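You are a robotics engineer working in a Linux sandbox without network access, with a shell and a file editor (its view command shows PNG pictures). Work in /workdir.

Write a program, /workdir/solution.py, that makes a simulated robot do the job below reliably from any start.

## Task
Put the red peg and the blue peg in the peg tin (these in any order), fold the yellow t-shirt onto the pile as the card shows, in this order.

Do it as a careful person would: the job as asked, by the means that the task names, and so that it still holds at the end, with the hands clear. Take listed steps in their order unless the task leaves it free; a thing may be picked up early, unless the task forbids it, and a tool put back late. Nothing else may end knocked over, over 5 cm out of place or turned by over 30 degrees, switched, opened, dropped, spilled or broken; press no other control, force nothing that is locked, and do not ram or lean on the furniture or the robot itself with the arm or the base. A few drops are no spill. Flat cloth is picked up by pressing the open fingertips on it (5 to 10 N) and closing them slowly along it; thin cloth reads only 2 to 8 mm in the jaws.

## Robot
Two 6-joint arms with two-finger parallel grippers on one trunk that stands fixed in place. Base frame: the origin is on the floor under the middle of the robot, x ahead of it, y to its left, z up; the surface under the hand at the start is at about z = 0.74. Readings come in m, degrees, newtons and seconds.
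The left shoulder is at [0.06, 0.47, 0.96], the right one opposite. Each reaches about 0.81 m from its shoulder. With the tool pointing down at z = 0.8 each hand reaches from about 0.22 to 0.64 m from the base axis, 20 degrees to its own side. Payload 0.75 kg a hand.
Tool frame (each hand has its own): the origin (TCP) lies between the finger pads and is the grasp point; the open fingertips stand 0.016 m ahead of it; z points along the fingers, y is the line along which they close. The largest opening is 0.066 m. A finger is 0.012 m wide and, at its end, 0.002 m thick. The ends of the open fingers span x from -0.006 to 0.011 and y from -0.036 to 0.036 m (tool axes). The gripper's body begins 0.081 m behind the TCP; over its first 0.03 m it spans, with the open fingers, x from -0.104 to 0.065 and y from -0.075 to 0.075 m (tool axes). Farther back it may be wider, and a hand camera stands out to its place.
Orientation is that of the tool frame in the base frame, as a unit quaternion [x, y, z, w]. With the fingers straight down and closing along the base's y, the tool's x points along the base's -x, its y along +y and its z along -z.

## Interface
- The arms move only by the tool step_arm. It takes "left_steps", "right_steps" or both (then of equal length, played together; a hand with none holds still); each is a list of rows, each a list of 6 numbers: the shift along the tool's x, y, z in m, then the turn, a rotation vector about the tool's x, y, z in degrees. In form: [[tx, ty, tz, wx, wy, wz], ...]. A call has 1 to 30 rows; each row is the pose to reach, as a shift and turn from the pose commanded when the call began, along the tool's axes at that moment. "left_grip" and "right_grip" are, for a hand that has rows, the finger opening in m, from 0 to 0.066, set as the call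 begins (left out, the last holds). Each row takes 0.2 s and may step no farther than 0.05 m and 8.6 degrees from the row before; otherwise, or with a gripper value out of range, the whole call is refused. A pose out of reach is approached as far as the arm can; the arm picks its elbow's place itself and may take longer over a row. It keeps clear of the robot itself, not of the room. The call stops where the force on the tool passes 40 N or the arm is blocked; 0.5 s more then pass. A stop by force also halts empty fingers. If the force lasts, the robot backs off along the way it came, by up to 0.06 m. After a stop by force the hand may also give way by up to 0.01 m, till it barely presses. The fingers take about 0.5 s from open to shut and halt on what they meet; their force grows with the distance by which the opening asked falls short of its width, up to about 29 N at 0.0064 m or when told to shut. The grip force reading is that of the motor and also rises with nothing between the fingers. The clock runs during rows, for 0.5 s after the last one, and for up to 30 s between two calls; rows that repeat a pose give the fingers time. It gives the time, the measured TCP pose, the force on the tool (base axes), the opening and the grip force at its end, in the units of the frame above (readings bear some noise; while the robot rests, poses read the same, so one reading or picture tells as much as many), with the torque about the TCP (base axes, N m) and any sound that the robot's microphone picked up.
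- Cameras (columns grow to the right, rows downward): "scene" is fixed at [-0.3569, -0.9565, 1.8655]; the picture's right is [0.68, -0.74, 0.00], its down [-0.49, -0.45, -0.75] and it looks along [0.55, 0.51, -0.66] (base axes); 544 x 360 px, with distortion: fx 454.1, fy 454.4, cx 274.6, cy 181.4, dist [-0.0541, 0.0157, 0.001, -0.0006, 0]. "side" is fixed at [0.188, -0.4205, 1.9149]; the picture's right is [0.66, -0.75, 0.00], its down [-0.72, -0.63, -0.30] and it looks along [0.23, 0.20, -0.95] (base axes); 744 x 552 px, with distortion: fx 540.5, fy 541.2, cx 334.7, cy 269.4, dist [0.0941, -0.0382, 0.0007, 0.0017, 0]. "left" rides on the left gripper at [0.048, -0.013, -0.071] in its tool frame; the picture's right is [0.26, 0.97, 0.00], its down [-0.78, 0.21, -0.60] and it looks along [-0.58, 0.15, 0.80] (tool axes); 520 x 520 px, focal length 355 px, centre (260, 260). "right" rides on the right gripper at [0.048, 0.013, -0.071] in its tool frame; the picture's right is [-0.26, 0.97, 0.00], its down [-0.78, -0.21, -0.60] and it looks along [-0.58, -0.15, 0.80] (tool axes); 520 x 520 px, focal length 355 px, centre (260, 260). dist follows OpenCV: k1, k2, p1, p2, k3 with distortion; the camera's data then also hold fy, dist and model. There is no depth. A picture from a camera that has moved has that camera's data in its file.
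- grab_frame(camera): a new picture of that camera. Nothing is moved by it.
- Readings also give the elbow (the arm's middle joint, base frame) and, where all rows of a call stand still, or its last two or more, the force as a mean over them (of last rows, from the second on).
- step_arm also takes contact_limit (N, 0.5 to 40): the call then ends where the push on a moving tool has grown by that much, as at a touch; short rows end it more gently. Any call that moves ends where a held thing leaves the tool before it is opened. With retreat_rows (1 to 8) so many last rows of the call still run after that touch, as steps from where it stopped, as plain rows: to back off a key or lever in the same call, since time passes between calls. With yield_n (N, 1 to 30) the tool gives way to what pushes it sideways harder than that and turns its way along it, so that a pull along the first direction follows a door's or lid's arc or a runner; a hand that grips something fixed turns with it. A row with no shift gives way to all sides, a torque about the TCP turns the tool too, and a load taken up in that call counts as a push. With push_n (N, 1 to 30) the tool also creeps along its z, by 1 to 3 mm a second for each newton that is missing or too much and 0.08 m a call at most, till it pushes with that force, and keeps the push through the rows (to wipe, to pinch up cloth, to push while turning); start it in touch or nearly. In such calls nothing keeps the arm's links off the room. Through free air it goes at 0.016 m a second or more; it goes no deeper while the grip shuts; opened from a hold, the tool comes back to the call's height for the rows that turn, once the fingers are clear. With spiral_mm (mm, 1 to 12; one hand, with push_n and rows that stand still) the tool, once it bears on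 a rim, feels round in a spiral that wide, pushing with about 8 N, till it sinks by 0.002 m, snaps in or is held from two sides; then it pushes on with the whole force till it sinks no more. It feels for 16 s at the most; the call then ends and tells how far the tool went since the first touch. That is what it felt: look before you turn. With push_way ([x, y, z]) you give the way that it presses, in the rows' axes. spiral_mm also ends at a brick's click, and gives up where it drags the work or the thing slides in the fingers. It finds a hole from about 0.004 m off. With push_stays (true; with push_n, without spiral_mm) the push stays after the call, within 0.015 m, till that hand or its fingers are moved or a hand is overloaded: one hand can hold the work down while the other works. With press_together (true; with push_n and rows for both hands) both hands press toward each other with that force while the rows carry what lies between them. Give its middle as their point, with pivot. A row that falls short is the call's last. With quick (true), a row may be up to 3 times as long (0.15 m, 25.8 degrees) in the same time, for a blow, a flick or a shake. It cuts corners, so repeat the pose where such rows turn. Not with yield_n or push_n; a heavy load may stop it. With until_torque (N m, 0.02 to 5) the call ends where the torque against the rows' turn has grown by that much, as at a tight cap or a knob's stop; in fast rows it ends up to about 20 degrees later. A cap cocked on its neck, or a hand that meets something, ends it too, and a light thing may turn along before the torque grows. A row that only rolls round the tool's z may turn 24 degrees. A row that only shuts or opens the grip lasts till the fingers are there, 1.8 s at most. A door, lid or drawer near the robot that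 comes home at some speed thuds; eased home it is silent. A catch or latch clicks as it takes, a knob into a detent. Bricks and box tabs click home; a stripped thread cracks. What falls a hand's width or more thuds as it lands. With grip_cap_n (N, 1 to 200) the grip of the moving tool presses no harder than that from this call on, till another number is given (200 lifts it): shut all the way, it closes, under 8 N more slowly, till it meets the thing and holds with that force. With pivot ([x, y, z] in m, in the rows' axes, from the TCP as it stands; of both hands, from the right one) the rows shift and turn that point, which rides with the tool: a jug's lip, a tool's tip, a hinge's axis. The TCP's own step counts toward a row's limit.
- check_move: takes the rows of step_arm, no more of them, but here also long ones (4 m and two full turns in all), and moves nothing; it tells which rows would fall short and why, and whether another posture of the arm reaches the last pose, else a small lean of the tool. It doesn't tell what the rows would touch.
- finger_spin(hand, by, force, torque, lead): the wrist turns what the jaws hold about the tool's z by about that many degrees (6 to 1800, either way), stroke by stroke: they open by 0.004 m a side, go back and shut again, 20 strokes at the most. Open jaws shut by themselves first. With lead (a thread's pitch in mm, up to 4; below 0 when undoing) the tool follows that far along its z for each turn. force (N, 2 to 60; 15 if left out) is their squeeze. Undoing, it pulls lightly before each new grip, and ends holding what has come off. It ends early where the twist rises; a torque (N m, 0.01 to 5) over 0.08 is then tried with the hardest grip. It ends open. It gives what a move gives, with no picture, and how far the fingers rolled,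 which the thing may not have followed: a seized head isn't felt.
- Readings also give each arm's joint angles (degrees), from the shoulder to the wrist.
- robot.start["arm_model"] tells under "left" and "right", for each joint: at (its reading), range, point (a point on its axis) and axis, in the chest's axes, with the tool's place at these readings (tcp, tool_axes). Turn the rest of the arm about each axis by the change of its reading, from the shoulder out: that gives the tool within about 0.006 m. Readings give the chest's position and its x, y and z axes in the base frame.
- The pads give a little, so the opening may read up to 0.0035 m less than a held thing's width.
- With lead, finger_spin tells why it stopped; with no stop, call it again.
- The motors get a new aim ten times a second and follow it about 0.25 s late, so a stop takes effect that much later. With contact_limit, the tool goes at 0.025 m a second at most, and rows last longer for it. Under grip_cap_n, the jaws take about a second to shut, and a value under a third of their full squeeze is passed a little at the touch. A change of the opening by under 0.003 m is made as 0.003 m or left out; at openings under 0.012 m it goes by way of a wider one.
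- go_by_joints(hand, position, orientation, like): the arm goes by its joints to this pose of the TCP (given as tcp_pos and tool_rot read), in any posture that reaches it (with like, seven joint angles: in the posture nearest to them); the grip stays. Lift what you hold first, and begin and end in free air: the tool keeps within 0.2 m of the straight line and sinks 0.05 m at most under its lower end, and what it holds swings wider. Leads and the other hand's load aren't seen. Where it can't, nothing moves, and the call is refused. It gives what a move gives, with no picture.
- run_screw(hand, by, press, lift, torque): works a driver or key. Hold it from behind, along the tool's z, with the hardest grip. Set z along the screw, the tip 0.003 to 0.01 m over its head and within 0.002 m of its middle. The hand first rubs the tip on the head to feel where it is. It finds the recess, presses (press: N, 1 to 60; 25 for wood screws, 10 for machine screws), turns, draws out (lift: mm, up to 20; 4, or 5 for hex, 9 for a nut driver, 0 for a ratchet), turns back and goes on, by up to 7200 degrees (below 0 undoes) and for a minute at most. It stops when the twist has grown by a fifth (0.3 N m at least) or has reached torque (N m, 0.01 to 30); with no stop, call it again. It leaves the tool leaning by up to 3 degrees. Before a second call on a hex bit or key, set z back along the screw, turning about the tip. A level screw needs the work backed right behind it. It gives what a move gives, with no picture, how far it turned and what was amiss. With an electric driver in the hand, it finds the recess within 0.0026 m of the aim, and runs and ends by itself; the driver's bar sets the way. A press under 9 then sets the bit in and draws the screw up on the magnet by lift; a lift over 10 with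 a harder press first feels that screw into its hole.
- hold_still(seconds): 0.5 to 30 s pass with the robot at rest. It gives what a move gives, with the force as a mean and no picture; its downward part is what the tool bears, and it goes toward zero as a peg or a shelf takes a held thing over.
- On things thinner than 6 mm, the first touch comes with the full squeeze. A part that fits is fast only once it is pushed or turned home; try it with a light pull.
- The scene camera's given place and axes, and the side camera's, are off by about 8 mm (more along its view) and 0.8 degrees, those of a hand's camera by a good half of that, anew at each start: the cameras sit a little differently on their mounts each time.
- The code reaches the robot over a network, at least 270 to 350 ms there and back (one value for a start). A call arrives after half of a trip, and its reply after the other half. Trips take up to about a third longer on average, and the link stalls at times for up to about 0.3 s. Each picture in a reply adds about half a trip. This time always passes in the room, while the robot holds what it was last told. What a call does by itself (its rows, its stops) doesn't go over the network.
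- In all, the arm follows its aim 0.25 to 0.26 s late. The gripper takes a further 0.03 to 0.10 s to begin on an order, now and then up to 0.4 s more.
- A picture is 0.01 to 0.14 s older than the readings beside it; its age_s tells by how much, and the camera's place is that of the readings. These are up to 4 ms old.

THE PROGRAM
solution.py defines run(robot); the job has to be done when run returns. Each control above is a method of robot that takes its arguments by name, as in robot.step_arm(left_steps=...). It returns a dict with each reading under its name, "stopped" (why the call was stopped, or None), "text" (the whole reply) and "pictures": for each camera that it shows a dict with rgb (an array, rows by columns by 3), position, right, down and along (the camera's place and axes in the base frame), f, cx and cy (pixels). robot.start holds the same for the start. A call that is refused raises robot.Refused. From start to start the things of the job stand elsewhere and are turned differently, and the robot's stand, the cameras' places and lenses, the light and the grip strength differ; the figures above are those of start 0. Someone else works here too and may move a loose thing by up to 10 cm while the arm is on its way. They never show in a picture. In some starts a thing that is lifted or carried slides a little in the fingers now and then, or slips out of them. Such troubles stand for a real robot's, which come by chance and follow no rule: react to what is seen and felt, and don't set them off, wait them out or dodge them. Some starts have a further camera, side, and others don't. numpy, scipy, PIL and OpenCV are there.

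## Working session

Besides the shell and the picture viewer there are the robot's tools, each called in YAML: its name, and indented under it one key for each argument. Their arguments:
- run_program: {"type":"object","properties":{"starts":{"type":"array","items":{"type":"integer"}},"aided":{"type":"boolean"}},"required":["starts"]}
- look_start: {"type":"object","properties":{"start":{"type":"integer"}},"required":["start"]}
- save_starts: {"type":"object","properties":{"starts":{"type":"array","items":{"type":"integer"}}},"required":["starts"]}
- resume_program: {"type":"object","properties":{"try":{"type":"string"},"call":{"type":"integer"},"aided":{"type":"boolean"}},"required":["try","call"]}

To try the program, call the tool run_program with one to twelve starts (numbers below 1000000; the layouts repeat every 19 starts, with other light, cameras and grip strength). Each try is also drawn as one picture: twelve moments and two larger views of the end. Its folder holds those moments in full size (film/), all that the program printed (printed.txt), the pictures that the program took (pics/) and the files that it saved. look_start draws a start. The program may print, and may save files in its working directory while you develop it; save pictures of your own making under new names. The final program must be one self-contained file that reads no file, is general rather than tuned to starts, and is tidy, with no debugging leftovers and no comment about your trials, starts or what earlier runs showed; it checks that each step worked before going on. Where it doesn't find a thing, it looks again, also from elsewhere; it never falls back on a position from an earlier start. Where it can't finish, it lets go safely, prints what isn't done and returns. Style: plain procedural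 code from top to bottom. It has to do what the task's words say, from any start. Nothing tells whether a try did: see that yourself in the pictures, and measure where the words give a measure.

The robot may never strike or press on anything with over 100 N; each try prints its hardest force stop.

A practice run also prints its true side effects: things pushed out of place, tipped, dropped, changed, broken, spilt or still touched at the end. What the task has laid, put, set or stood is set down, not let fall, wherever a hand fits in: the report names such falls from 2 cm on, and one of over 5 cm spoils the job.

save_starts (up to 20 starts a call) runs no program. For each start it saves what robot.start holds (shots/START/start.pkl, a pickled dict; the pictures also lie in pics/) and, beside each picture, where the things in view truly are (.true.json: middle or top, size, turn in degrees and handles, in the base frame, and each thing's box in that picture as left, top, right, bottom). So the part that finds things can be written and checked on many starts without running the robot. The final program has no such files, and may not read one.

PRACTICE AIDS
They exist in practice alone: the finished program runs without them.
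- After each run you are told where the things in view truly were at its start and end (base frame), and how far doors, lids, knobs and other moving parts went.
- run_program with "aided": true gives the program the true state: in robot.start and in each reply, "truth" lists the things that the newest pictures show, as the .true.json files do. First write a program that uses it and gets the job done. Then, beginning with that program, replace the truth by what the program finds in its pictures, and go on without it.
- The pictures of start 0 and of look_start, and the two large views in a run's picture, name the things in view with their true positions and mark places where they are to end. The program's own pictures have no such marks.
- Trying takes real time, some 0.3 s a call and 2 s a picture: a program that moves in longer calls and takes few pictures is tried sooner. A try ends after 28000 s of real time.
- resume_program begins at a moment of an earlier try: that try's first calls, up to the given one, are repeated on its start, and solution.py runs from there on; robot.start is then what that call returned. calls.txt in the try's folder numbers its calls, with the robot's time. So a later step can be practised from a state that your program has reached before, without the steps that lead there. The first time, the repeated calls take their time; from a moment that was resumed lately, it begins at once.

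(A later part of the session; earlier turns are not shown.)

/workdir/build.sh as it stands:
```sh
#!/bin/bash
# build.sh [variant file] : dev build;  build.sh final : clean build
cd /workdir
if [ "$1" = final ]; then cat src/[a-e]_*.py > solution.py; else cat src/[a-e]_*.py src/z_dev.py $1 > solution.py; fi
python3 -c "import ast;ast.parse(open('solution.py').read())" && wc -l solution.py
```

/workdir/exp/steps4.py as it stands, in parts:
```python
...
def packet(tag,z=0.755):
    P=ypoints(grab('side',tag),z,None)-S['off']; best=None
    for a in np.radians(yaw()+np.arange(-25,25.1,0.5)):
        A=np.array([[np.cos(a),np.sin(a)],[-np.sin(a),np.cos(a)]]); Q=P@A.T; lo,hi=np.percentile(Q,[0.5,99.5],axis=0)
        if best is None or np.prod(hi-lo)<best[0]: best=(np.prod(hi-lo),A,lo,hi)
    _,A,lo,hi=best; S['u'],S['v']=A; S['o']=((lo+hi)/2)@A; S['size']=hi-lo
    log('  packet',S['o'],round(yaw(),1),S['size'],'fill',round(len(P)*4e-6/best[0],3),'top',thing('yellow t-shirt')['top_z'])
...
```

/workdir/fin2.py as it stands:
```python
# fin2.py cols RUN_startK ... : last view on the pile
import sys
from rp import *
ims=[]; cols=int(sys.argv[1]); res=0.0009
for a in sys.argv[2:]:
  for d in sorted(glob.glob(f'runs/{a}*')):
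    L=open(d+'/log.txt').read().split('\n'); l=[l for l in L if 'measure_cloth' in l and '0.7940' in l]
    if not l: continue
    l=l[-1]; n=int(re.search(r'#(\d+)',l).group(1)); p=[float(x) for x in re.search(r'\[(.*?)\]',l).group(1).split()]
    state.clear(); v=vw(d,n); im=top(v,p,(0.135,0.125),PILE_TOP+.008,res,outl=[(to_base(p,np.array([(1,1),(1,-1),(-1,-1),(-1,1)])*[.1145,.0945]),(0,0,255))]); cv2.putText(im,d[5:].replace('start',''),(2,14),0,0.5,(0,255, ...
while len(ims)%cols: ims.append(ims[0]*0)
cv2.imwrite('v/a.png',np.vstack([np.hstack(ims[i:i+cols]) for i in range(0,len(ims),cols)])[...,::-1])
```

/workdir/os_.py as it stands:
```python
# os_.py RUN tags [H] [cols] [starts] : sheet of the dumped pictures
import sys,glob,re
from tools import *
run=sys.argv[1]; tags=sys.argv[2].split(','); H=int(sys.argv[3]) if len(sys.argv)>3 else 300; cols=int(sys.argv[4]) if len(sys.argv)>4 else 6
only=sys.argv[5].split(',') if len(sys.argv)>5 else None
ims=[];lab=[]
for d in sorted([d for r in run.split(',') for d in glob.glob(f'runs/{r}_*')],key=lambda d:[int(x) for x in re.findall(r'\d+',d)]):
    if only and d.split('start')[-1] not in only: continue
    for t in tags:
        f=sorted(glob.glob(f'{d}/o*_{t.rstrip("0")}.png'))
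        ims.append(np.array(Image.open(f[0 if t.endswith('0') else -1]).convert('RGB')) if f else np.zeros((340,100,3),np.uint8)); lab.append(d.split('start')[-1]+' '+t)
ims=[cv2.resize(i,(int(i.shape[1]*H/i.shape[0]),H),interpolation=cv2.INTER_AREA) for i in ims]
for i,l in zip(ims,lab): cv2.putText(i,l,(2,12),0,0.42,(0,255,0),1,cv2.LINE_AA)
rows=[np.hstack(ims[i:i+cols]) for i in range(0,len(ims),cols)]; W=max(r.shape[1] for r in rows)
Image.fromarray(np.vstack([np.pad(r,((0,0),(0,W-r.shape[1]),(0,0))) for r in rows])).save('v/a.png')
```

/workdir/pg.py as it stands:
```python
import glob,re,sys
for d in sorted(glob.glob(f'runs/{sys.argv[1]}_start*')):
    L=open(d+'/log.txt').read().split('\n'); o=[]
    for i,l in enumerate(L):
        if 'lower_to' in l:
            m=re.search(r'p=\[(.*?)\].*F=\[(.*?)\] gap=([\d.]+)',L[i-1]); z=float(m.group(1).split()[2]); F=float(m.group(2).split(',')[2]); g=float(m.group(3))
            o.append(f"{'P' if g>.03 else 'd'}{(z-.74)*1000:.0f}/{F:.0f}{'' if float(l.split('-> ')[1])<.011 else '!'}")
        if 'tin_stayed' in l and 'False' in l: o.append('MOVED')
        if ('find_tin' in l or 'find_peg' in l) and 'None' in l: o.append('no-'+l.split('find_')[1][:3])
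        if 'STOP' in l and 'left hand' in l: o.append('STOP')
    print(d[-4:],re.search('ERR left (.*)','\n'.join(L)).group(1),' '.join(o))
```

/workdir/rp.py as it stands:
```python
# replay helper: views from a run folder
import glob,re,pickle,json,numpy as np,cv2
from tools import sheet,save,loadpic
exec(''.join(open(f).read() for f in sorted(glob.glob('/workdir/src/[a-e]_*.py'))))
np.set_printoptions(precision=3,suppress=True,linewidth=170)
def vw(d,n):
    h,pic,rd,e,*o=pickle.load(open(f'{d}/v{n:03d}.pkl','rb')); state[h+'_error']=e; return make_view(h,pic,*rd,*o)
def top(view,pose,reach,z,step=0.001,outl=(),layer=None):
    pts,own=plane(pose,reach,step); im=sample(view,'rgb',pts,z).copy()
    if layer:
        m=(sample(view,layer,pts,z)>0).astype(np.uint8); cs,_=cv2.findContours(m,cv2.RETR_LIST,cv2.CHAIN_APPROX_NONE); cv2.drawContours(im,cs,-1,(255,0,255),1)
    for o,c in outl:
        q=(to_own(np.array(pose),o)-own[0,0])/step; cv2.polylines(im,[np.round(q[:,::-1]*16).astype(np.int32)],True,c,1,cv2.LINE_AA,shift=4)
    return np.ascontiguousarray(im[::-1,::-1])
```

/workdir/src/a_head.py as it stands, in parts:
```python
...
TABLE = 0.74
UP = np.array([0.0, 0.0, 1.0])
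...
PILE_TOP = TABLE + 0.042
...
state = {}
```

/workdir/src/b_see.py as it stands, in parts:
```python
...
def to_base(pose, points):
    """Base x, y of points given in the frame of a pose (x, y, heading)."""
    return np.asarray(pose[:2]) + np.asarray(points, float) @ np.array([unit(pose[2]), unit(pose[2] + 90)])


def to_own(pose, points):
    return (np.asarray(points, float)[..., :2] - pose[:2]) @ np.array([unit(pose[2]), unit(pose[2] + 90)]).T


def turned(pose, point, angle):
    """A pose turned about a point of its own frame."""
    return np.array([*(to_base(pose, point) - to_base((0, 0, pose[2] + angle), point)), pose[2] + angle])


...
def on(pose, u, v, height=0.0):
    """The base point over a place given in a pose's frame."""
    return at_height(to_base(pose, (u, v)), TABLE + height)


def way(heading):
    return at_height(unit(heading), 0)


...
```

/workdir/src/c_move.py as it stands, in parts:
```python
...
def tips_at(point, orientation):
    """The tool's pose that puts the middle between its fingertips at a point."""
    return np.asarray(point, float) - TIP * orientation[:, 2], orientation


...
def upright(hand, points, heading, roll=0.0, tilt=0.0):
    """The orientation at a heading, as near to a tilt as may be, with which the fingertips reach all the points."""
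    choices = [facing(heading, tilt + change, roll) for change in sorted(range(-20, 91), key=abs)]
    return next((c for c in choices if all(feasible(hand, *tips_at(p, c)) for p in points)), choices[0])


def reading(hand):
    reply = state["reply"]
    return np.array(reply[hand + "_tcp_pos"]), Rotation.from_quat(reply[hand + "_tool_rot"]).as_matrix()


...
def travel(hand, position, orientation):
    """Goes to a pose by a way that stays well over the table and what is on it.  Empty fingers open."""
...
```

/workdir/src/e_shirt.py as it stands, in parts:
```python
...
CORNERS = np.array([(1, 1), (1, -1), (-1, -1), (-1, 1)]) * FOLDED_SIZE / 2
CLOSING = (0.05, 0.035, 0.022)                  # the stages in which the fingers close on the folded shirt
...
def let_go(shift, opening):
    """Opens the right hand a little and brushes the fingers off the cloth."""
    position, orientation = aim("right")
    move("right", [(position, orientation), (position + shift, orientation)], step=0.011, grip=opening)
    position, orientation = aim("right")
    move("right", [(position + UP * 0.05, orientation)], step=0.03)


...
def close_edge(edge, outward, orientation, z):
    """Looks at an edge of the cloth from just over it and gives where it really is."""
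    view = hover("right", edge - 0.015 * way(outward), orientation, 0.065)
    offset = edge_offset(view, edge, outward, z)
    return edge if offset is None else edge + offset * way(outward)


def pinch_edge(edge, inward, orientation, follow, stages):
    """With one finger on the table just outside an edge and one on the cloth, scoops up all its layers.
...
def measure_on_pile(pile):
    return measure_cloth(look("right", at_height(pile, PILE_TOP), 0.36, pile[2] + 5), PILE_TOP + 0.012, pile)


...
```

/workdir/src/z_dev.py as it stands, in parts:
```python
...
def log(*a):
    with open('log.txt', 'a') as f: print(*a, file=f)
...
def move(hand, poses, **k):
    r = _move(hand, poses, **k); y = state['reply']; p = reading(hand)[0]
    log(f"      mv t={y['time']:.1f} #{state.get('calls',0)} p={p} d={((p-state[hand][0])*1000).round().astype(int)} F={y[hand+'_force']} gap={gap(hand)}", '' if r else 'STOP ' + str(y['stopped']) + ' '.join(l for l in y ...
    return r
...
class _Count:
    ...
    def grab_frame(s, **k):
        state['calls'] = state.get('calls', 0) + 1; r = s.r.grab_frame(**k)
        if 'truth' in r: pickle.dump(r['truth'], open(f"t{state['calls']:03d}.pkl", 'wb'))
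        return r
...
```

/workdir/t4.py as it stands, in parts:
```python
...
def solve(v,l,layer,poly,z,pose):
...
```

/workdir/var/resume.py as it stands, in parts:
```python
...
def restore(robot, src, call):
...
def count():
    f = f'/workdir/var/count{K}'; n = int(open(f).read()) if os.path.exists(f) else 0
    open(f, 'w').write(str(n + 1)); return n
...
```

run_program:
  starts: [1236,1238,1240,1241,1243,1246,1250,1255,1271,1272,1290,1291]

```text
start 1236: the program ran to its end; ended at 342 s after 201 calls; force stops 0; side effects: none; picture: runs/041_start1236/film.png
truly, at the start (base frame, m): red peg middle [0.322, 0.294, 0.748], turned -81.0 degrees; wash tin top [0.445, 0.22, 0.744], turned -90.0 degrees; blue peg middle [0.41, 0.106, 0.748], turned 21.0 degrees; yellow t-shirt middle [0.481, -0.129, 0.742], its own corners (two of the hem, then the upper outer ends) [[0.259, -0.308, 0.742], [0.241, 0.025, 0.742], [0.583, 0.129, 0.743], [0.609, -0.376, 0.743]], the middle of its top edge [0.684, -0.119, 0.742], 100% lying open; peg tin middle [0.445, 0.22, 0.757], turned -90.0 degrees
truly, at the end (base frame, m): red peg middle [0.427, 0.219, 0.752], turned -88.0 degrees; wash tin top [0.447, 0.219, 0.744], turned -89.0 degrees; blue peg middle [0.458, 0.219, 0.752], turned 90.0 degrees; yellow t-shirt middle [0.377, -0.531, 0.796], its own corners (two of the hem, then the upper outer ends) [[0.442, -0.565, 0.79], [0.459, -0.534, 0.797], [0.434, -0.495, 0.796], [0.433, -0.574, 0.8]], the middle of its top edge [0.492, -0.511, 0.783], 26% lying open; folded blue t-shirt middle [0.393, -0.514, 0.771], turned -94.0 degrees; folded green t-shirt middle [0.403, -0.515, 0.75], turned -97.0 degrees; peg tin middle [0.447, 0.219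, 0.757], turned -89.0 degrees
Done.

start 1238: the program ran to its end; ended at 288 s after 184 calls; force stops 0; side effects: none; picture: runs/041_start1238/film.png
truly, at the start (base frame, m): red peg middle [0.315, -0.003, 0.748], turned -79.0 degrees; wash tin top [0.495, 0.07, 0.744], turned -90.0 degrees; blue peg middle [0.382, 0.029, 0.748], turned -129.0 degrees; yellow t-shirt middle [0.531, -0.28, 0.742], its own corners (two of the hem, then the upper outer ends) [[0.309, -0.458, 0.742], [0.291, -0.126, 0.742], [0.633, -0.022, 0.743], [0.659, -0.526, 0.743]], the middle of its top edge [0.734, -0.269, 0.742], 100% lying open; peg tin middle [0.495, 0.07, 0.757], turned -90.0 degrees; folded blue t-shirt middle [0.517, -0.669, 0.771], turned -63.0 degrees
truly, at the end (base frame, m): red peg middle [0.505, 0.069, 0.752], turned -90.0 degrees; wash tin top [0.482, 0.072, 0.744], turned -89.0 degrees; blue peg middle [0.472, 0.072, 0.752], turned -91.0 degrees; yellow t-shirt middle [0.516, -0.678, 0.796], its own corners (two of the hem, then the upper outer ends) [[0.595, -0.677, 0.79], [0.596, -0.66, 0.795], [0.56, -0.624, 0.796], [0.573, -0.661, 0.8]], the middle of its top edge [0.617, -0.615, 0.781], 28% lying open; folded blue t-shirt middle [0.517, -0.669, 0.771], turned -63.0 degrees; folded green t-shirt middle [0.524, -0.664, 0.75], turned -66.0 degrees; folding card middle [0.864, -0.546, 0.873], turned -93.0 degrees
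Done.

start 1240: the program ran to its end; ended at 352 s after 206 calls; force stops 1, the hardest at 40 N; side effects: none; picture: runs/041_start1240/film.png
truly, at the start (base frame, m): red peg middle [0.276, 0.146, 0.748], turned -151.0 degrees; wash tin top [0.395, 0.02, 0.744], turned -90.0 degrees; blue peg middle [0.255, -0.077, 0.748], turned 26.0 degrees; yellow t-shirt middle [0.431, -0.33, 0.742], its own corners (two of the hem, then the upper outer ends) [[0.209, -0.508, 0.742], [0.191, -0.176, 0.742], [0.533, -0.072, 0.743], [0.559, -0.576, 0.743]], the middle of its top edge [0.634, -0.319, 0.742], 100% lying open; peg tin middle [0.395, 0.02, 0.757], turned -90.0 degrees
truly, at the end (base frame, m): red peg middle [0.411, 0.015, 0.752], turned -89.0 degrees; wash tin top [0.393, 0.02, 0.744], turned -90.0 degrees; blue peg middle [0.38, 0.02, 0.752], turned 88.0 degrees; yellow t-shirt middle [0.363, -0.733, 0.796], its own corners (two of the hem, then the upper outer ends) [[0.435, -0.629, 0.788], [0.441, -0.726, 0.789], [0.395, -0.67, 0.791], [0.422, -0.781, 0.801]], the middle of its top edge [0.464, -0.687, 0.783], 26% lying open; folded blue t-shirt middle [0.367, -0.737, 0.771], turned -72.0 degrees; folded green t-shirt middle [0.376, -0.726, 0.75], turned -75.0 degrees
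Done.

start 1241: the program ran to its end; ended at 294 s after 184 calls; force stops 0; side effects: none; picture: runs/041_start1241/film.png
truly, at the start (base frame, m): red peg middle [0.369, 0.117, 0.748], turned -80.0 degrees; wash tin top [0.455, 0.08, 0.744], turned 83.0 degrees; blue peg middle [0.317, 0.175, 0.748], turned -79.0 degrees; yellow t-shirt middle [0.531, -0.28, 0.742], its own corners (two of the hem, then the upper outer ends) [[0.309, -0.458, 0.742], [0.291, -0.126, 0.742], [0.633, -0.022, 0.743], [0.659, -0.526, 0.743]], the middle of its top edge [0.734, -0.269, 0.742], 100% lying open; peg tin middle [0.455, 0.08, 0.757], turned 83.0 degrees
truly, at the end (base frame, m): red peg middle [0.43, 0.086, 0.752], turned -94.0 degrees; wash tin top [0.452, 0.081, 0.744], turned 83.0 degrees; blue peg middle [0.462, 0.083, 0.752], turned -97.0 degrees; yellow t-shirt middle [0.532, -0.708, 0.797], its own corners (two of the hem, then the upper outer ends) [[0.605, -0.683, 0.789], [0.61, -0.695, 0.794], [0.57, -0.644, 0.791], [0.594, -0.746, 0.8]], the middle of its top edge [0.648, -0.678, 0.783], 26% lying open; folded blue t-shirt middle [0.545, -0.689, 0.771], turned -85.0 degrees; folded green t-shirt middle [0.557, -0.682, 0.75], turned -88.0 degrees
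Not done: the folded t-shirt does not lie square on the pile.

start 1243: the program ran to its end; ended at 317 s after 192 calls; force stops 0; side effects: none; picture: runs/041_start1243/film.png
truly, at the start (base frame, m): red peg middle [0.463, 0.157, 0.748], turned 82.0 degrees; wash tin top [0.352, 0.241, 0.744], turned -9.0 degrees; blue peg middle [0.302, 0.012, 0.748], turned -4.0 degrees; yellow t-shirt middle [0.481, -0.229, 0.742], its own corners (two of the hem, then the upper outer ends) [[0.259, -0.408, 0.742], [0.241, -0.075, 0.742], [0.583, 0.029, 0.743], [0.609, -0.476, 0.743]], the middle of its top edge [0.684, -0.219, 0.742], 100% lying open; peg tin middle [0.352, 0.241, 0.757], turned -9.0 degrees
truly, at the end (base frame, m): red peg middle [0.357, 0.255, 0.752], turned 171.0 degrees; wash tin top [0.352, 0.242, 0.744], turned -9.0 degrees; blue peg middle [0.354, 0.225, 0.752], turned -9.0 degrees; yellow t-shirt middle [0.382, -0.608, 0.795], its own corners (two of the hem, then the upper outer ends) [[0.446, -0.641, 0.789], [0.45, -0.645, 0.793], [0.454, -0.582, 0.789], [0.408, -0.679, 0.8]], the middle of its top edge [0.502, -0.643, 0.783], 28% lying open; folded blue t-shirt middle [0.397, -0.605, 0.771], turned -116.0 degrees; folded green t-shirt middle [0.406, -0.601, 0.75], turned -119.0 degrees; peg tin middle [0.352, 0.242, 0.757], turned -9.0 degrees
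Done.

start 1246: the program ran to its end; ended at 301 s after 193 calls; force stops 0; side effects: none; picture: runs/041_start1246/film.png
truly, at the start (base frame, m): red peg middle [0.3, 0.028, 0.748], turned 65.0 degrees; wash tin top [0.445, 0.07, 0.744], turned -90.0 degrees; blue peg middle [0.343, 0.161, 0.748], turned 141.0 degrees; yellow t-shirt middle [0.481, -0.28, 0.742], its own corners (two of the hem, then the upper outer ends) [[0.259, -0.458, 0.742], [0.241, -0.126, 0.742], [0.583, -0.022, 0.743], [0.609, -0.526, 0.743]], the middle of its top edge [0.684, -0.269, 0.742], 100% lying open; peg tin middle [0.445, 0.07, 0.757], turned -90.0 degrees
truly, at the end (base frame, m): red peg middle [0.461, 0.072, 0.752], turned 90.0 degrees; wash tin top [0.441, 0.071, 0.744], turned -90.0 degrees; blue peg middle [0.427, 0.077, 0.752], turned 90.0 degrees; yellow t-shirt middle [0.406, -0.673, 0.795], its own corners (two of the hem, then the upper outer ends) [[0.5, -0.634, 0.786], [0.477, -0.7, 0.788], [0.471, -0.628, 0.791], [0.447, -0.739, 0.8]], the middle of its top edge [0.521, -0.692, 0.783], 27% lying open; folded blue t-shirt middle [0.414, -0.679, 0.771], turned -98.0 degrees; folded green t-shirt middle [0.424, -0.683, 0.75], turned -101.0 degrees; folding card middle [0.776, -0.61, 0.873], turned -88.0 degrees
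Done.

start 1250: the program ran to its end; ended at 298 s after 194 calls; force stops 0; side effects: none; picture: runs/041_start1250/film.png
truly, at the start (base frame, m): red peg middle [0.292, 0.034, 0.748], turned 126.0 degrees; wash tin top [0.445, 0.17, 0.744], turned -90.0 degrees; blue peg middle [0.298, 0.289, 0.748], turned -153.0 degrees; yellow t-shirt middle [0.481, -0.18, 0.742], its own corners (two of the hem, then the upper outer ends) [[0.259, -0.358, 0.742], [0.241, -0.026, 0.742], [0.583, 0.078, 0.743], [0.609, -0.426, 0.743]], the middle of its top edge [0.684, -0.169, 0.742], 100% lying open; peg tin middle [0.445, 0.17, 0.757], turned -90.0 degrees
truly, at the end (base frame, m): red peg middle [0.462, 0.174, 0.752], turned 96.0 degrees; wash tin top [0.443, 0.171, 0.744], turned -90.0 degrees; blue peg middle [0.429, 0.167, 0.752], turned -88.0 degrees; yellow t-shirt middle [0.488, -0.577, 0.796], its own corners (two of the hem, then the upper outer ends) [[0.551, -0.494, 0.786], [0.556, -0.551, 0.791], [0.523, -0.515, 0.791], [0.556, -0.614, 0.798]], the middle of its top edge [0.602, -0.539, 0.783], 27% lying open; folded blue t-shirt middle [0.498, -0.577, 0.771], turned -67.0 degrees; folded green t-shirt middle [0.506, -0.569, 0.75], turned -70.0 degrees; peg tin middle [0.443, 0.171, 0.757], turned -90.0 degrees
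Done.

start 1255: the program ran to its end; ended at 318 s after 200 calls; force stops 0; side effects: none; picture: runs/041_start1255/film.png
truly, at the start (base frame, m): red peg middle [0.322, 0.294, 0.748], turned -81.0 degrees; wash tin top [0.445, 0.22, 0.744], turned -90.0 degrees; blue peg middle [0.41, 0.106, 0.748], turned 21.0 degrees; yellow t-shirt middle [0.481, -0.129, 0.742], its own corners (two of the hem, then the upper outer ends) [[0.259, -0.308, 0.742], [0.241, 0.025, 0.742], [0.583, 0.129, 0.743], [0.609, -0.376, 0.743]], the middle of its top edge [0.684, -0.119, 0.742], 100% lying open; peg tin middle [0.445, 0.22, 0.757], turned -90.0 degrees
truly, at the end (base frame, m): red peg middle [0.427, 0.219, 0.752], turned -88.0 degrees; wash tin top [0.446, 0.22, 0.744], turned -90.0 degrees; blue peg middle [0.458, 0.22, 0.752], turned 91.0 degrees; yellow t-shirt middle [0.381, -0.52, 0.796], its own corners (two of the hem, then the upper outer ends) [[0.449, -0.538, 0.79], [0.459, -0.534, 0.793], [0.435, -0.477, 0.791], [0.405, -0.582, 0.795]], the middle of its top edge [0.502, -0.525, 0.783], 27% lying open; folded blue t-shirt middle [0.393, -0.514, 0.771], turned -94.0 degrees; folded green t-shirt middle [0.403, -0.515, 0.75], turned -97.0 degrees; peg tin middle [0.446, 0.22, 0.757], turned -90.0 degrees
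Done.

start 1271: the program ran to its end; ended at 314 s after 193 calls; force stops 0; side effects: none; picture: runs/041_start1271/film.png
truly, at the start (base frame, m): red peg middle [0.328, 0.06, 0.748], turned -82.0 degrees; wash tin top [0.495, 0.12, 0.744], turned -90.0 degrees; blue peg middle [0.392, 0.129, 0.748], turned 123.0 degrees; yellow t-shirt middle [0.531, -0.23, 0.742], its own corners (two of the hem, then the upper outer ends) [[0.309, -0.408, 0.742], [0.291, -0.076, 0.742], [0.633, 0.028, 0.743], [0.659, -0.476, 0.743]], the middle of its top edge [0.734, -0.219, 0.742], 100% lying open; peg tin middle [0.495, 0.12, 0.757], turned -90.0 degrees
truly, at the end (base frame, m): red peg middle [0.513, 0.122, 0.752], turned -88.0 degrees; wash tin top [0.493, 0.12, 0.744], turned -89.0 degrees; blue peg middle [0.479, 0.123, 0.752], turned 91.0 degrees; yellow t-shirt middle [0.454, -0.612, 0.795], its own corners (two of the hem, then the upper outer ends) [[0.532, -0.626, 0.789], [0.54, -0.62, 0.793], [0.5, -0.565, 0.79], [0.519, -0.63, 0.802]], the middle of its top edge [0.562, -0.57, 0.783], 28% lying open; folded blue t-shirt middle [0.455, -0.606, 0.771], turned -76.0 degrees; folded green t-shirt middle [0.465, -0.594, 0.75], turned -78.0 degrees
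Done.

start 1272: the program ran to its end; ended at 308 s after 188 calls; force stops 0; side effects: none; picture: runs/041_start1272/film.png
truly, at the start (base frame, m): red peg middle [0.461, 0.207, 0.748], turned 179.0 degrees; wash tin top [0.545, 0.07, 0.744], turned -90.0 degrees; blue peg middle [0.437, 0.077, 0.748], turned 42.0 degrees; yellow t-shirt middle [0.581, -0.28, 0.742], its own corners (two of the hem, then the upper outer ends) [[0.359, -0.458, 0.742], [0.341, -0.126, 0.742], [0.683, -0.022, 0.743], [0.709, -0.526, 0.743]], the middle of its top edge [0.784, -0.269, 0.742], 100% lying open; peg tin middle [0.545, 0.07, 0.757], turned -90.0 degrees
truly, at the end (base frame, m): red peg middle [0.523, 0.077, 0.752], turned 91.0 degrees; wash tin top [0.535, 0.073, 0.744], turned -89.0 degrees; blue peg middle [0.555, 0.069, 0.752], turned 86.0 degrees; yellow t-shirt middle [0.5, -0.666, 0.795], its own corners (two of the hem, then the upper outer ends) [[0.574, -0.65, 0.789], [0.576, -0.649, 0.794], [0.542, -0.591, 0.787], [0.57, -0.681, 0.798]], the middle of its top edge [0.607, -0.618, 0.783], 27% lying open; folded blue t-shirt middle [0.508, -0.669, 0.771], turned -61.0 degrees; folded green t-shirt middle [0.515, -0.665, 0.75], turned -64.0 degrees
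Done.

start 1290: the program ran to its end; ended at 331 s after 203 calls; force stops 0; side effects: none; picture: runs/041_start1290/film.png
truly, at the start (base frame, m): red peg middle [0.328, 0.06, 0.748], turned -82.0 degrees; wash tin top [0.495, 0.12, 0.744], turned -90.0 degrees; blue peg middle [0.392, 0.129, 0.748], turned 123.0 degrees; yellow t-shirt middle [0.531, -0.23, 0.742], its own corners (two of the hem, then the upper outer ends) [[0.309, -0.408, 0.742], [0.291, -0.076, 0.742], [0.633, 0.028, 0.743], [0.659, -0.476, 0.743]], the middle of its top edge [0.734, -0.219, 0.742], 100% lying open; peg tin middle [0.495, 0.12, 0.757], turned -90.0 degrees
truly, at the end (base frame, m): red peg middle [0.512, 0.12, 0.752], turned -89.0 degrees; wash tin top [0.494, 0.122, 0.744], turned -90.0 degrees; blue peg middle [0.479, 0.124, 0.752], turned 91.0 degrees; yellow t-shirt middle [0.453, -0.61, 0.798], its own corners (two of the hem, then the upper outer ends) [[0.529, -0.527, 0.792], [0.539, -0.625, 0.787], [0.492, -0.551, 0.803], [0.507, -0.653, 0.801]], the middle of its top edge [0.561, -0.576, 0.783], 26% lying open; folded blue t-shirt middle [0.455, -0.606, 0.771], turned -76.0 degrees; folded green t-shirt middle [0.465, -0.594, 0.75], turned -78.0 degrees
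Done.

start 1291: the program ran to its end; ended at 317 s after 186 calls; force stops 0; side effects: none; picture: runs/041_start1291/film.png
truly, at the start (base frame, m): red peg middle [0.46, 0.207, 0.748], turned 180.0 degrees; wash tin top [0.545, 0.07, 0.744], turned -90.0 degrees; blue peg middle [0.437, 0.078, 0.748], turned 42.0 degrees; yellow t-shirt middle [0.581, -0.279, 0.742], its own corners (two of the hem, then the upper outer ends) [[0.359, -0.458, 0.742], [0.341, -0.125, 0.742], [0.683, -0.021, 0.743], [0.709, -0.525, 0.743]], the middle of its top edge [0.784, -0.269, 0.742], 100% lying open; peg tin middle [0.545, 0.07, 0.757], turned -90.0 degrees
truly, at the end (base frame, m): red peg middle [0.512, 0.068, 0.752], turned -84.0 degrees; wash tin top [0.532, 0.074, 0.744], turned -87.0 degrees; blue peg middle [0.541, 0.083, 0.752], turned 89.0 degrees; yellow t-shirt middle [0.508, -0.675, 0.795], its own corners (two of the hem, then the upper outer ends) [[0.573, -0.576, 0.786], [0.581, -0.643, 0.792], [0.53, -0.602, 0.791], [0.575, -0.694, 0.797]], the middle of its top edge [0.608, -0.624, 0.783], 27% lying open; folded blue t-shirt middle [0.509, -0.669, 0.771], turned -61.0 degrees; folded green t-shirt middle [0.515, -0.665, 0.75], turned -64.0 degrees
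Done.
```

```bash
cd /workdir; R=$(ls runs | tail -1 | cut -c1-3); echo $R; python3 t34.py $R | cut -c1-170; grep -H -E "draw_back" runs/${R}_*/log.txt | cut -c6-150; python3 pg.py $R; python3 fin2.py 6 $R
```

```text
041
1 041 1236 ga1 t0 s18 pileyaw   -5 pk [ -7 274]   0.4 sz [233 173] pinch u   8 gap 11.4 end u  19 => [-5. -8.] yaw 4.5 [216. 188.] 0.795
1 041 1255 ga1 t0 s18 pileyaw   -5 pk [ -4 272]   1.9 sz [234 166] pinch u   9 gap  8.9 end u  17 => [ 3. -3.] yaw -2.5 [220. 178.] 0.951
3 041 1238 ga0 t0 s6  pileyaw   28 pk [ 19 261]   0.2 sz [234 159] pinch u   5 gap  8.7 end u  13 => [-3. -0.] yaw 0.0 [215. 185.] 0.907
5 041 1240 ga2 t0 s18 pileyaw   20 pk [ 34 258]   0.4 sz [211 169] pinch u   8 gap  9.7 end u  14 => [5. 4.] yaw 1.0 [204. 182.] 0.845
6 041 1241 ga0 t3 s0  pileyaw    5 pk [ -3 275]   1.5 sz [231 158] pinch u   3 gap  9.5 end u  10 => [ -5. -13.] yaw 7.0 [217. 172.] 0.932
8 041 1243 ga1 t0 s18 pileyaw  -25 pk [ -2 268]   0.4 sz [236 161] pinch u   7 gap  9.2 end u  10 => [ 0. -7.] yaw 2.0 [224. 180.] 0.94
11 041 1246 ga1 t0 s18 pileyaw   -8 pk [ -1 263]  -0.4 sz [238 162] pinch u  10 gap  7.2 end u   3 => [-0.  3.] yaw -3.0 [224. 176.] 0.839
15 041 1250 ga1 t0 s18 pileyaw   22 pk [ -2 274]   1.5 sz [236 167] pinch u  13 gap  8.8 end u  21 => [17. -5.] yaw -1.5 [231. 179.] 0.867
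17 041 1271 ga0 t0 s18 pileyaw   15 pk [ 22 255]  -5.9 sz [230 174] pinch u  10 gap  9.3 end u   4 => [5. 2.] yaw -1.5 [219. 194.] 0.808
17 041 1290 ga0 t0 s18 pileyaw   15 pk [ 20 258]  -4.0 sz [225 164] pinch u  11 gap  7.9 end u   3 => [ 9. -3.] yaw -3.5 [211. 190.] 0.857
18 041 1272 ga0 t0 s0  pileyaw   30 pk [ 82 217]  -3.9 sz [236 168] pinch u   4 gap  7.8 end u   0 => [4. 8.] yaw -5.5 [226. 184.] 0.905
18 041 1291 ga0 t0 s0  pileyaw   29 pk [ 84 219]  -3.2 sz [227 178] pinch u   3 gap  7.1 end u   0 => [ 5. -3.] yaw -3.0 [221. 184.] 0.812
041_start1241/log.txt:292.0 #182 draw_back([ 0.537 -0.707 12.402],0.2173,[ 0.54  -0.694  5.402]) -> None
1236 [ 0.9492  0.72   -0.2227] P19/4 d23/3 P20/3 d27/9
1238 [-0.3061 -2.9115 -1.8096] no-peg P18/3 d26/3 P19/4 d28/2
1240 [ 0.2973 -3.4738  3.0446] P20/4 d24/2 no-peg no-peg no-peg P19/5 d29/5
1241 [ 0.625  -0.2072 -0.6172] P20/3 d24/3 P19/3 d25/3
1243 [-0.4447  2.8492 -1.6491] P16/3 d25/6 no-peg P20/2 d27/8
1246 [-2.9999 -1.1064  2.6231] no-peg P19/2 d23/3 P20/4 d28/3
1250 [-0.5654 -2.738   1.1599] no-peg P21/1 d26/4 P19/4 d26/4
1255 [0.2085 1.2699 0.6459] P18/4 d26/3 P19/4 d24/7
1271 [-0.2855 -3.0663  6.0349] P19/3 d24/3 P19/2 d27/3
1272 [-5.262   1.1282  1.4788] P19/3 d32/5 P20/2 d29/3 no-tin
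1290 [ 0.032  -4.6365  6.6658] P19/4 d25/4 no-peg no-peg no-peg no-peg P19/3 d29/8
1291 [-4.4061  1.4419  0.9349] no-peg P19/3 d33/5 STOP STOP STOP STOP P19/4 d28/3
```

View /workdir/v/a.png

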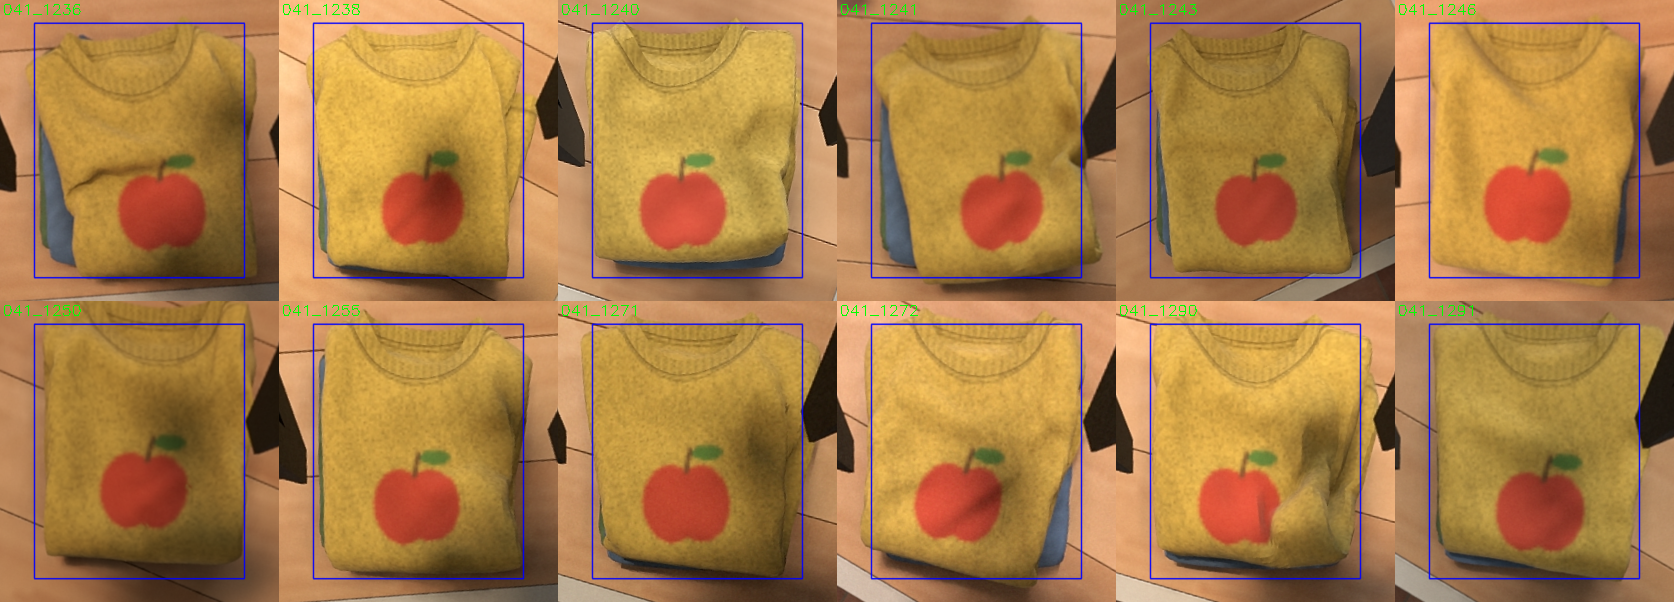

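```bash
cd /workdir; python3 os_.py 041 strip,packet0,packet,final 300 8 1236,1241,1290,1272,1255,1246; for k in 1236 1241 1290; do grep -B12 -m1 turn_onto runs/041_start$k/log.txt | grep -v press | cut -c1-110|tail -10; done
```

```text
      mv t=323.4 #192 p=[ 0.4178 -0.1793  0.7671] d=[-1  3  9] F=[-5.6, -4.0, 11.2] gap=0.0651  
      mv t=325.1 #193 p=[ 0.4178 -0.1784  0.7645] d=[-1  7  9] F=[0.8, 4.2, 13.6] gap=0.0489  
      mv t=326.2 #194 p=[ 0.418  -0.1786  0.7618] d=[0 9 9] F=[3.1, 5.6, 11.5] gap=0.0345  
      mv t=327.8 #195 p=[ 0.418  -0.1818  0.7599] d=[0 9 9] F=[4.2, 6.7, 12.6] gap=0.0228  
      mv t=329.8 #196 p=[ 0.4191 -0.1862  0.7613] d=[ 1  7 13] F=[3.1, 4.6, 17.6] gap=0.0114  
329.8 #196 pinch_edge([ 0.42  -0.163  0.741],[-0.074 -0.997  0.   ],#,0.7000,(0.0500,0.0350,0.0220)) -> [ 0.41
      mv t=335.1 #197 p=[ 0.4063 -0.5741  0.8143] d=[-2  9 -1] F=[-4.7, 5.0, 7.1] gap=0.0096  
      mv t=337.4 #198 p=[ 0.4026 -0.6245  0.8215] d=[-2  5 -4] F=[-5.3, 4.2, 1.1] gap=0.0345  
      mv t=338.7 #199 p=[ 0.399  -0.624   0.8632] d=[ -6   5 -12] F=[0.3, -0.9, -5.3] gap=0.0345  
338.7 #199 turn_onto_pile([ 0.408 -0.233 -4.252],0.1732,[ 0.393 -0.507 -4.636]) -> True
      mv t=275.5 #173 p=[ 0.5029 -0.3566  0.7651] d=[2 5 7] F=[-0.2, 0.4, 7.3] gap=0.0652  
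      mv t=276.6 #174 p=[ 0.5035 -0.3569  0.7623] d=[2 8 6] F=[2.3, 2.7, 11.4] gap=0.0498  
      mv t=278.1 #175 p=[ 0.5036 -0.3604  0.7601] d=[2 7 7] F=[-2.5, 1.1, 9.7] gap=0.0346  
      mv t=279.7 #176 p=[ 0.5044 -0.3644  0.759 ] d=[2 6 8] F=[-8.5, -1.7, 11.5] gap=0.0203  
      mv t=281.6 #177 p=[ 0.5078 -0.3681  0.7598] d=[ 5  5 11] F=[-5.4, 0.0, 17.8] gap=0.0095  
281.6 #177 pinch_edge([ 0.501 -0.341  0.741],[ 0.121 -0.993  0.   ],#,0.7000,(0.0500,0.0350,0.0220)) -> [ 0.50
      mv t=286.9 #178 p=[ 0.5546 -0.7389  0.8138] d=[-1  5 -2] F=[-11.3, 5.8, 4.3] gap=0.0087  
      mv t=288.9 #179 p=[ 0.5596 -0.7843  0.8191] d=[-1  6 -7] F=[-15.0, 10.0, 0.3] gap=0.035  
      mv t=290.1 #180 p=[ 0.5593 -0.7848  0.8591] d=[ -1   6 -17] F=[-7.4, 5.1, -1.6] gap=0.0348  
290.1 #180 turn_onto_pile([ 0.511 -0.421  6.932],0.1581,[ 0.54  -0.694  5.402]) -> True
      mv t=313.7 #194 p=[ 0.4063 -0.2897  0.7698] d=[1 4 5] F=[0.2, 2.7, 7.6] gap=0.0658  
      mv t=314.8 #195 p=[ 0.4068 -0.2922  0.7669] d=[1 5 5] F=[1.5, 3.3, 6.6] gap=0.0494  
      mv t=316.3 #196 p=[ 0.4078 -0.2958  0.7639] d=[2 4 4] F=[1.7, 2.7, 10.6] gap=0.0338  
      mv t=317.9 #197 p=[ 0.4088 -0.2974  0.763 ] d=[2 5 6] F=[-0.3, 2.3, 9.7] gap=0.0212  
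      mv t=319.4 #198 p=[ 0.4105 -0.3002  0.7636] d=[3 5 9] F=[1.0, 2.9, 17.5] gap=0.0079  
319.4 #198 pinch_edge([ 0.402 -0.275  0.741],[ 0.191 -0.982  0.   ],#,0.7000,(0.0500,0.0350,0.0220)) -> [ 0.40
      mv t=324.7 #199 p=[ 0.4741 -0.6631  0.8131] d=[-4  7 -2] F=[-10.0, 5.6, 2.6] gap=0.0073  
      mv t=326.7 #200 p=[ 0.4884 -0.71    0.8195] d=[-1  5 -6] F=[-12.2, 7.8, 1.0] gap=0.0353  
      mv t=328.0 #201 p=[ 0.486  -0.7098  0.8533] d=[ -4   5 -22] F=[0.3, 0.5, -4.3] gap=0.0353  
328.0 #201 turn_onto_pile([ 0.411 -0.36  11.008],0.1644,[ 0.458 -0.615 14.967]) -> True
```

View /workdir/v/a.png

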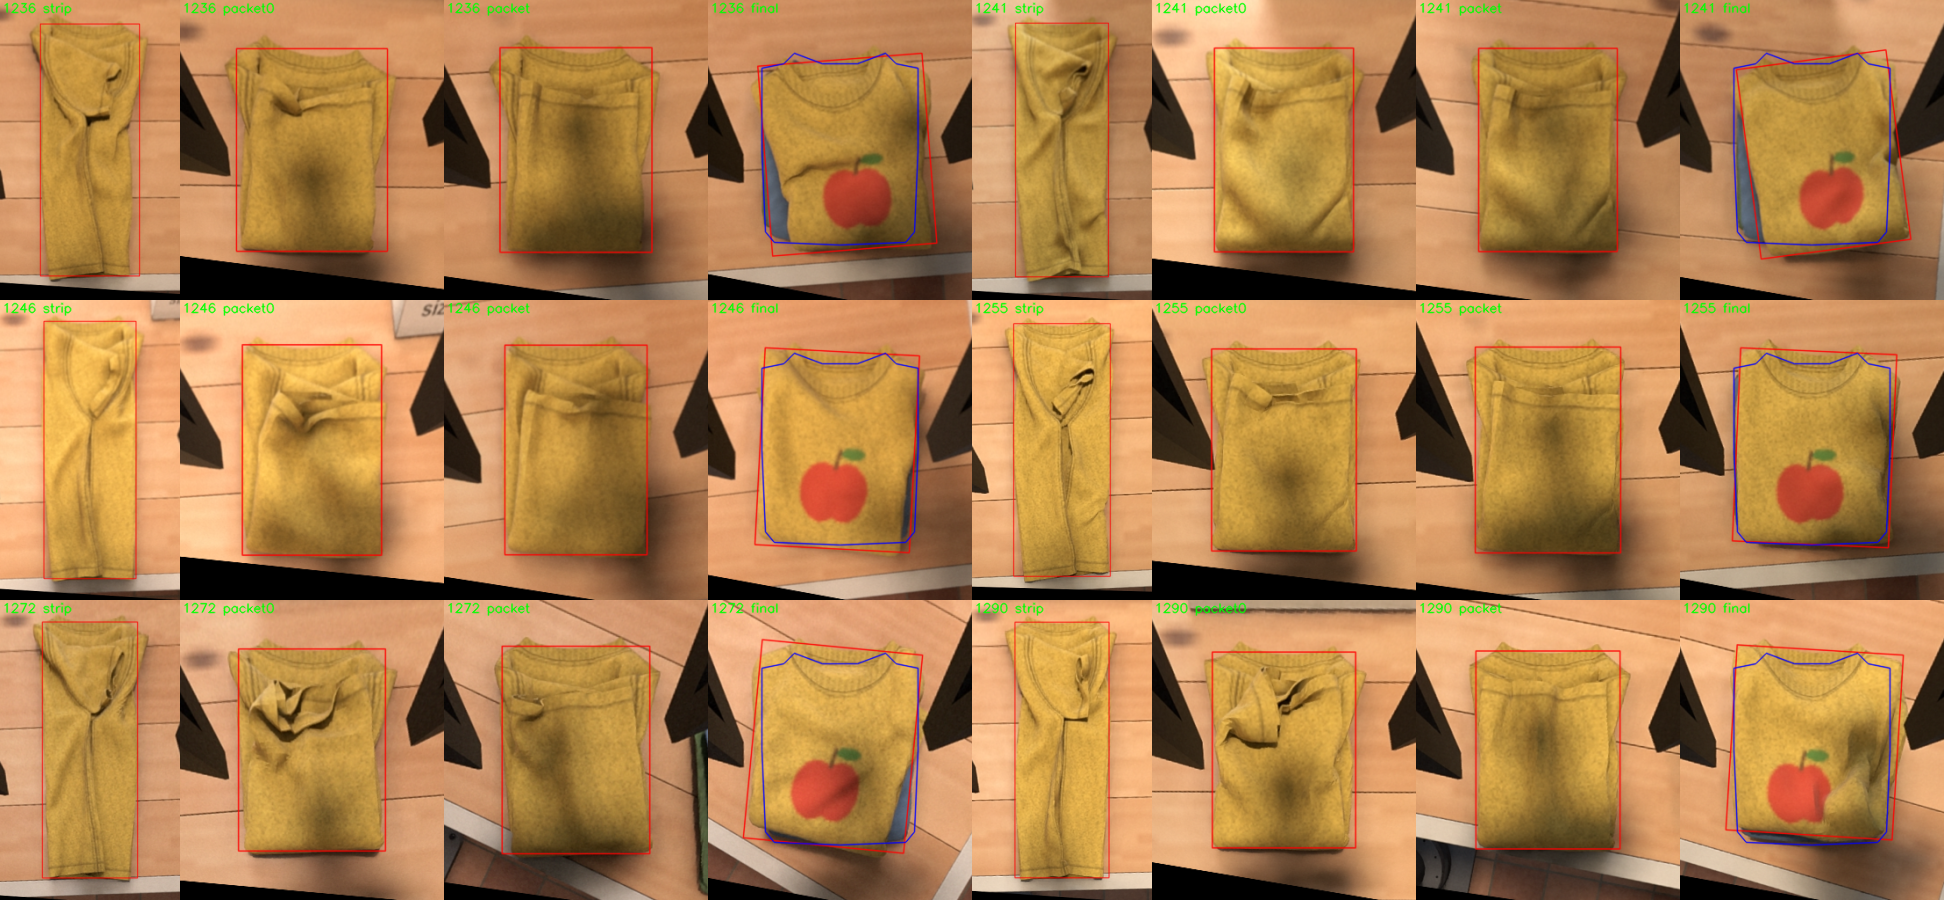

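```bash
cd /workdir; for k in 1241 1236 1290; do grep -m1 -B1 FINAL runs/041_start$k/log.txt | cut -c1-90;  grep "measure_cloth(view,0.7940" runs/041_start$k/log.txt | cut -c1-30; done
cat > var/fix.py <<'E'
def truth(tag):
    r = state['robot'].r.grab_frame(camera='right')
    for t in r.get('truth', []):
        if 't-shirt' in t['name'] and 'green' not in t['name']: log('TRUTH', tag, {k: v for k, v in t.items() if k in ('name', 'centre', 'size', 'yaw', 'corners', 'top_z', 'foot_top_z')})
def plan_tug(packet, pile):
    best = (9, None)
    for v, length in product(np.arange(-0.06, 0.061, 0.01), np.arange(0.008, 0.041, 0.004)):
        swing = np.array([-v, -0.075]) / 0.076
        shift = np.linalg.solve(np.eye(2) + np.outer(swing, swing), (-length, 0))
        after = turned(np.array([*to_base(packet, shift), packet[2]]), (-0.018, 0), np.degrees(swing @ shift / 0.076))
        cost = askew(after, pile) + 0.03 * length
        if cost < best[0]: best = (cost, v, length)
    return best
def tug(packet, length, v, pull):
    inward = way(packet[2])
    edge = on(packet, -length / 2, v, PILE_TOP - TABLE + 0.001)
    orientation = upright("right", [edge + 0.016 * inward], packet[2], -90, 7)
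    pinch_edge(close_edge(edge, packet[2] + 180, orientation, PILE_TOP + 0.015), inward, orientation, 0.8, CLOSING)
    start = reading("right")[0]
    end = start - pull * inward
    move("right", [(point, orientation) for point in (start + UP * 0.02, end + UP * 0.02, end + UP * 0.008)], step=0.01)
    let_go(UP * 0.012 - 0.03 * inward, 0.035)
def stroke(points, orientation):
    travel("right", *tips_at(points[0], orientation))
    for point in points[1:]:
        trail = state["right"][0] - reading("right")[0]
        move("right", [tips_at(point + trail, orientation)], step=0.015)
def smooth(packet, u, height):
    points = [on(packet, u, v, 0.042 + height + z) for v, z in ((0.06, 0.04), (0.03, 0.012), (0.0, 0.002), (-0.03, 0), (-0.06, 0), (-0.1, 0), (-0.115, 0.04))]
    stroke(points, upright("right", points, packet[2], -90))
_ask = askew.__closure__[0].cell_contents if False else None
def run(robot):
    global askew
    L = restore(robot, '041', AT[K]); n = count()
    pile = A(re.findall(r'find_pile\(view\) -> \[(.*?)\]', L)[-1])
    askew = lambda packet, pile: np.abs(to_own(pile, to_base(packet, CORNERS)) - CORNERS).max()
    found = measure_on_pile(pile); truth('before'); log('ASK', askew(found[0], pile))
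    if K == 1290:
        for h in (0.032, 0.027):
            smooth(found[0], -0.035, h); found = measure_on_pile(pile); truth(f'comb{h}')
    else:
        plan = plan_tug(found[0], pile); log('PLAN', plan)
        tug(found[0], found[1][0], plan[1], plan[2] + 0.003)
        found = measure_on_pile(pile); truth('after'); log('ASK', askew(found[0], pile))
E
```

```text
      mv t=292.0 #181 p=[ 0.491  -0.6739  1.0343] d=[  2   1 -16] F=[1.2, -0.7, -4.5] gap=
FINAL [ -5. -13.] 7.0 [217. 172.] 0.932
292.0 #182 measure_cloth(view,
293.6 #184 measure_cloth(view,
      mv t=340.8 #200 p=[ 0.3734 -0.4771  1.0447] d=[-1  1 -9] F=[0.7, 0.7, -4.5] gap=0.06
FINAL [-5. -8.] 4.5 [216. 188.] 0.795
340.8 #201 measure_cloth(view,
      mv t=329.9 #202 p=[ 0.4345 -0.5927  1.0421] d=[  4   2 -12] F=[8.0, -1.6, 0.5] gap=0
FINAL [ 9. -3.] -3.5 [211. 190.] 0.857
329.9 #203 measure_cloth(view,
```

```bash
cd /workdir; echo "AT = {1241: 184, 1236: 201, 1290: 203}" >> var/fix.py; sed -i '/^_ask = /d' var/fix.py; rm -f var/count*; ./build.sh "var/resume.py var/fix.py"
```

```text
1228 solution.py
```

resume_program:
  try: "runs/041_start1241"
  call: 184
  aided: true

```text
start 1241: the program ran to its end; ended at 320 s after 19 calls; force stops 0; side effects: none; picture: runs/042_start1241/film.png
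truly, at the start (base frame, m): red peg middle [0.369, 0.117, 0.748], turned -80.0 degrees; wash tin top [0.455, 0.08, 0.744], turned 83.0 degrees; blue peg middle [0.317, 0.175, 0.748], turned -79.0 degrees; yellow t-shirt middle [0.531, -0.28, 0.742], its own corners (two of the hem, then the upper outer ends) [[0.309, -0.458, 0.742], [0.291, -0.126, 0.742], [0.633, -0.022, 0.743], [0.659, -0.526, 0.743]], the middle of its top edge [0.734, -0.269, 0.742], 100% lying open; peg tin middle [0.455, 0.08, 0.757], turned 83.0 degrees
truly, at the end (base frame, m): red peg middle [0.43, 0.086, 0.752], turned -94.0 degrees; wash tin top [0.452, 0.081, 0.744], turned 83.0 degrees; blue peg middle [0.462, 0.083, 0.752], turned -97.0 degrees; yellow t-shirt middle [0.528, -0.713, 0.797], its own corners (two of the hem, then the upper outer ends) [[0.604, -0.687, 0.792], [0.607, -0.703, 0.792], [0.57, -0.649, 0.792], [0.588, -0.753, 0.8]], the middle of its top edge [0.642, -0.69, 0.783], 26% lying open; folded blue t-shirt middle [0.545, -0.689, 0.771], turned -86.0 degrees; folded green t-shirt middle [0.557, -0.681, 0.75], turned -88.0 degrees
```

resume_program:
  try: "runs/041_start1290"
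  call: 203
  aided: true

```text
start 1290: the program ran to its end; ended at 364 s after 23 calls; force stops 0; side effects: none; picture: runs/043_start1290/film.png
truly, at the start (base frame, m): red peg middle [0.328, 0.06, 0.748], turned -82.0 degrees; wash tin top [0.495, 0.12, 0.744], turned -90.0 degrees; blue peg middle [0.392, 0.129, 0.748], turned 123.0 degrees; yellow t-shirt middle [0.531, -0.23, 0.742], its own corners (two of the hem, then the upper outer ends) [[0.309, -0.408, 0.742], [0.291, -0.076, 0.742], [0.633, 0.028, 0.743], [0.659, -0.476, 0.743]], the middle of its top edge [0.734, -0.219, 0.742], 100% lying open; peg tin middle [0.495, 0.12, 0.757], turned -90.0 degrees
truly, at the end (base frame, m): red peg middle [0.512, 0.12, 0.752], turned -89.0 degrees; wash tin top [0.494, 0.122, 0.744], turned -90.0 degrees; blue peg middle [0.479, 0.124, 0.752], turned 91.0 degrees; yellow t-shirt middle [0.452, -0.614, 0.795], its own corners (two of the hem, then the upper outer ends) [[0.529, -0.527, 0.791], [0.539, -0.626, 0.787], [0.492, -0.551, 0.803], [0.507, -0.654, 0.8]], the middle of its top edge [0.564, -0.583, 0.783], 28% lying open; folded blue t-shirt middle [0.455, -0.606, 0.771], turned -76.0 degrees; folded green t-shirt middle [0.465, -0.594, 0.75], turned -78.0 degrees
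```

resume_program:
  try: "runs/041_start1236"
  call: 201
  aided: true

```text
start 1236: the program ran to its end; ended at 372 s after 20 calls; force stops 0; side effects: none; picture: runs/044_start1236/film.png
truly, at the start (base frame, m): red peg middle [0.322, 0.294, 0.748], turned -81.0 degrees; wash tin top [0.445, 0.22, 0.744], turned -90.0 degrees; blue peg middle [0.41, 0.106, 0.748], turned 21.0 degrees; yellow t-shirt middle [0.481, -0.129, 0.742], its own corners (two of the hem, then the upper outer ends) [[0.259, -0.308, 0.742], [0.241, 0.025, 0.742], [0.583, 0.129, 0.743], [0.609, -0.376, 0.743]], the middle of its top edge [0.684, -0.119, 0.742], 100% lying open; peg tin middle [0.445, 0.22, 0.757], turned -90.0 degrees
truly, at the end (base frame, m): red peg middle [0.427, 0.219, 0.752], turned -88.0 degrees; wash tin top [0.447, 0.219, 0.744], turned -89.0 degrees; blue peg middle [0.458, 0.219, 0.752], turned 90.0 degrees; yellow t-shirt middle [0.364, -0.539, 0.795], its own corners (two of the hem, then the upper outer ends) [[0.433, -0.573, 0.79], [0.448, -0.545, 0.798], [0.425, -0.506, 0.796], [0.419, -0.584, 0.799]], the middle of its top edge [0.481, -0.527, 0.783], 26% lying open; folded blue t-shirt middle [0.396, -0.513, 0.771], turned -93.0 degrees; folded green t-shirt middle [0.405, -0.514, 0.75], turned -96.0 degrees; peg tin middle [0.447, 0.219, 0.757], turned -89.0 degrees
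```

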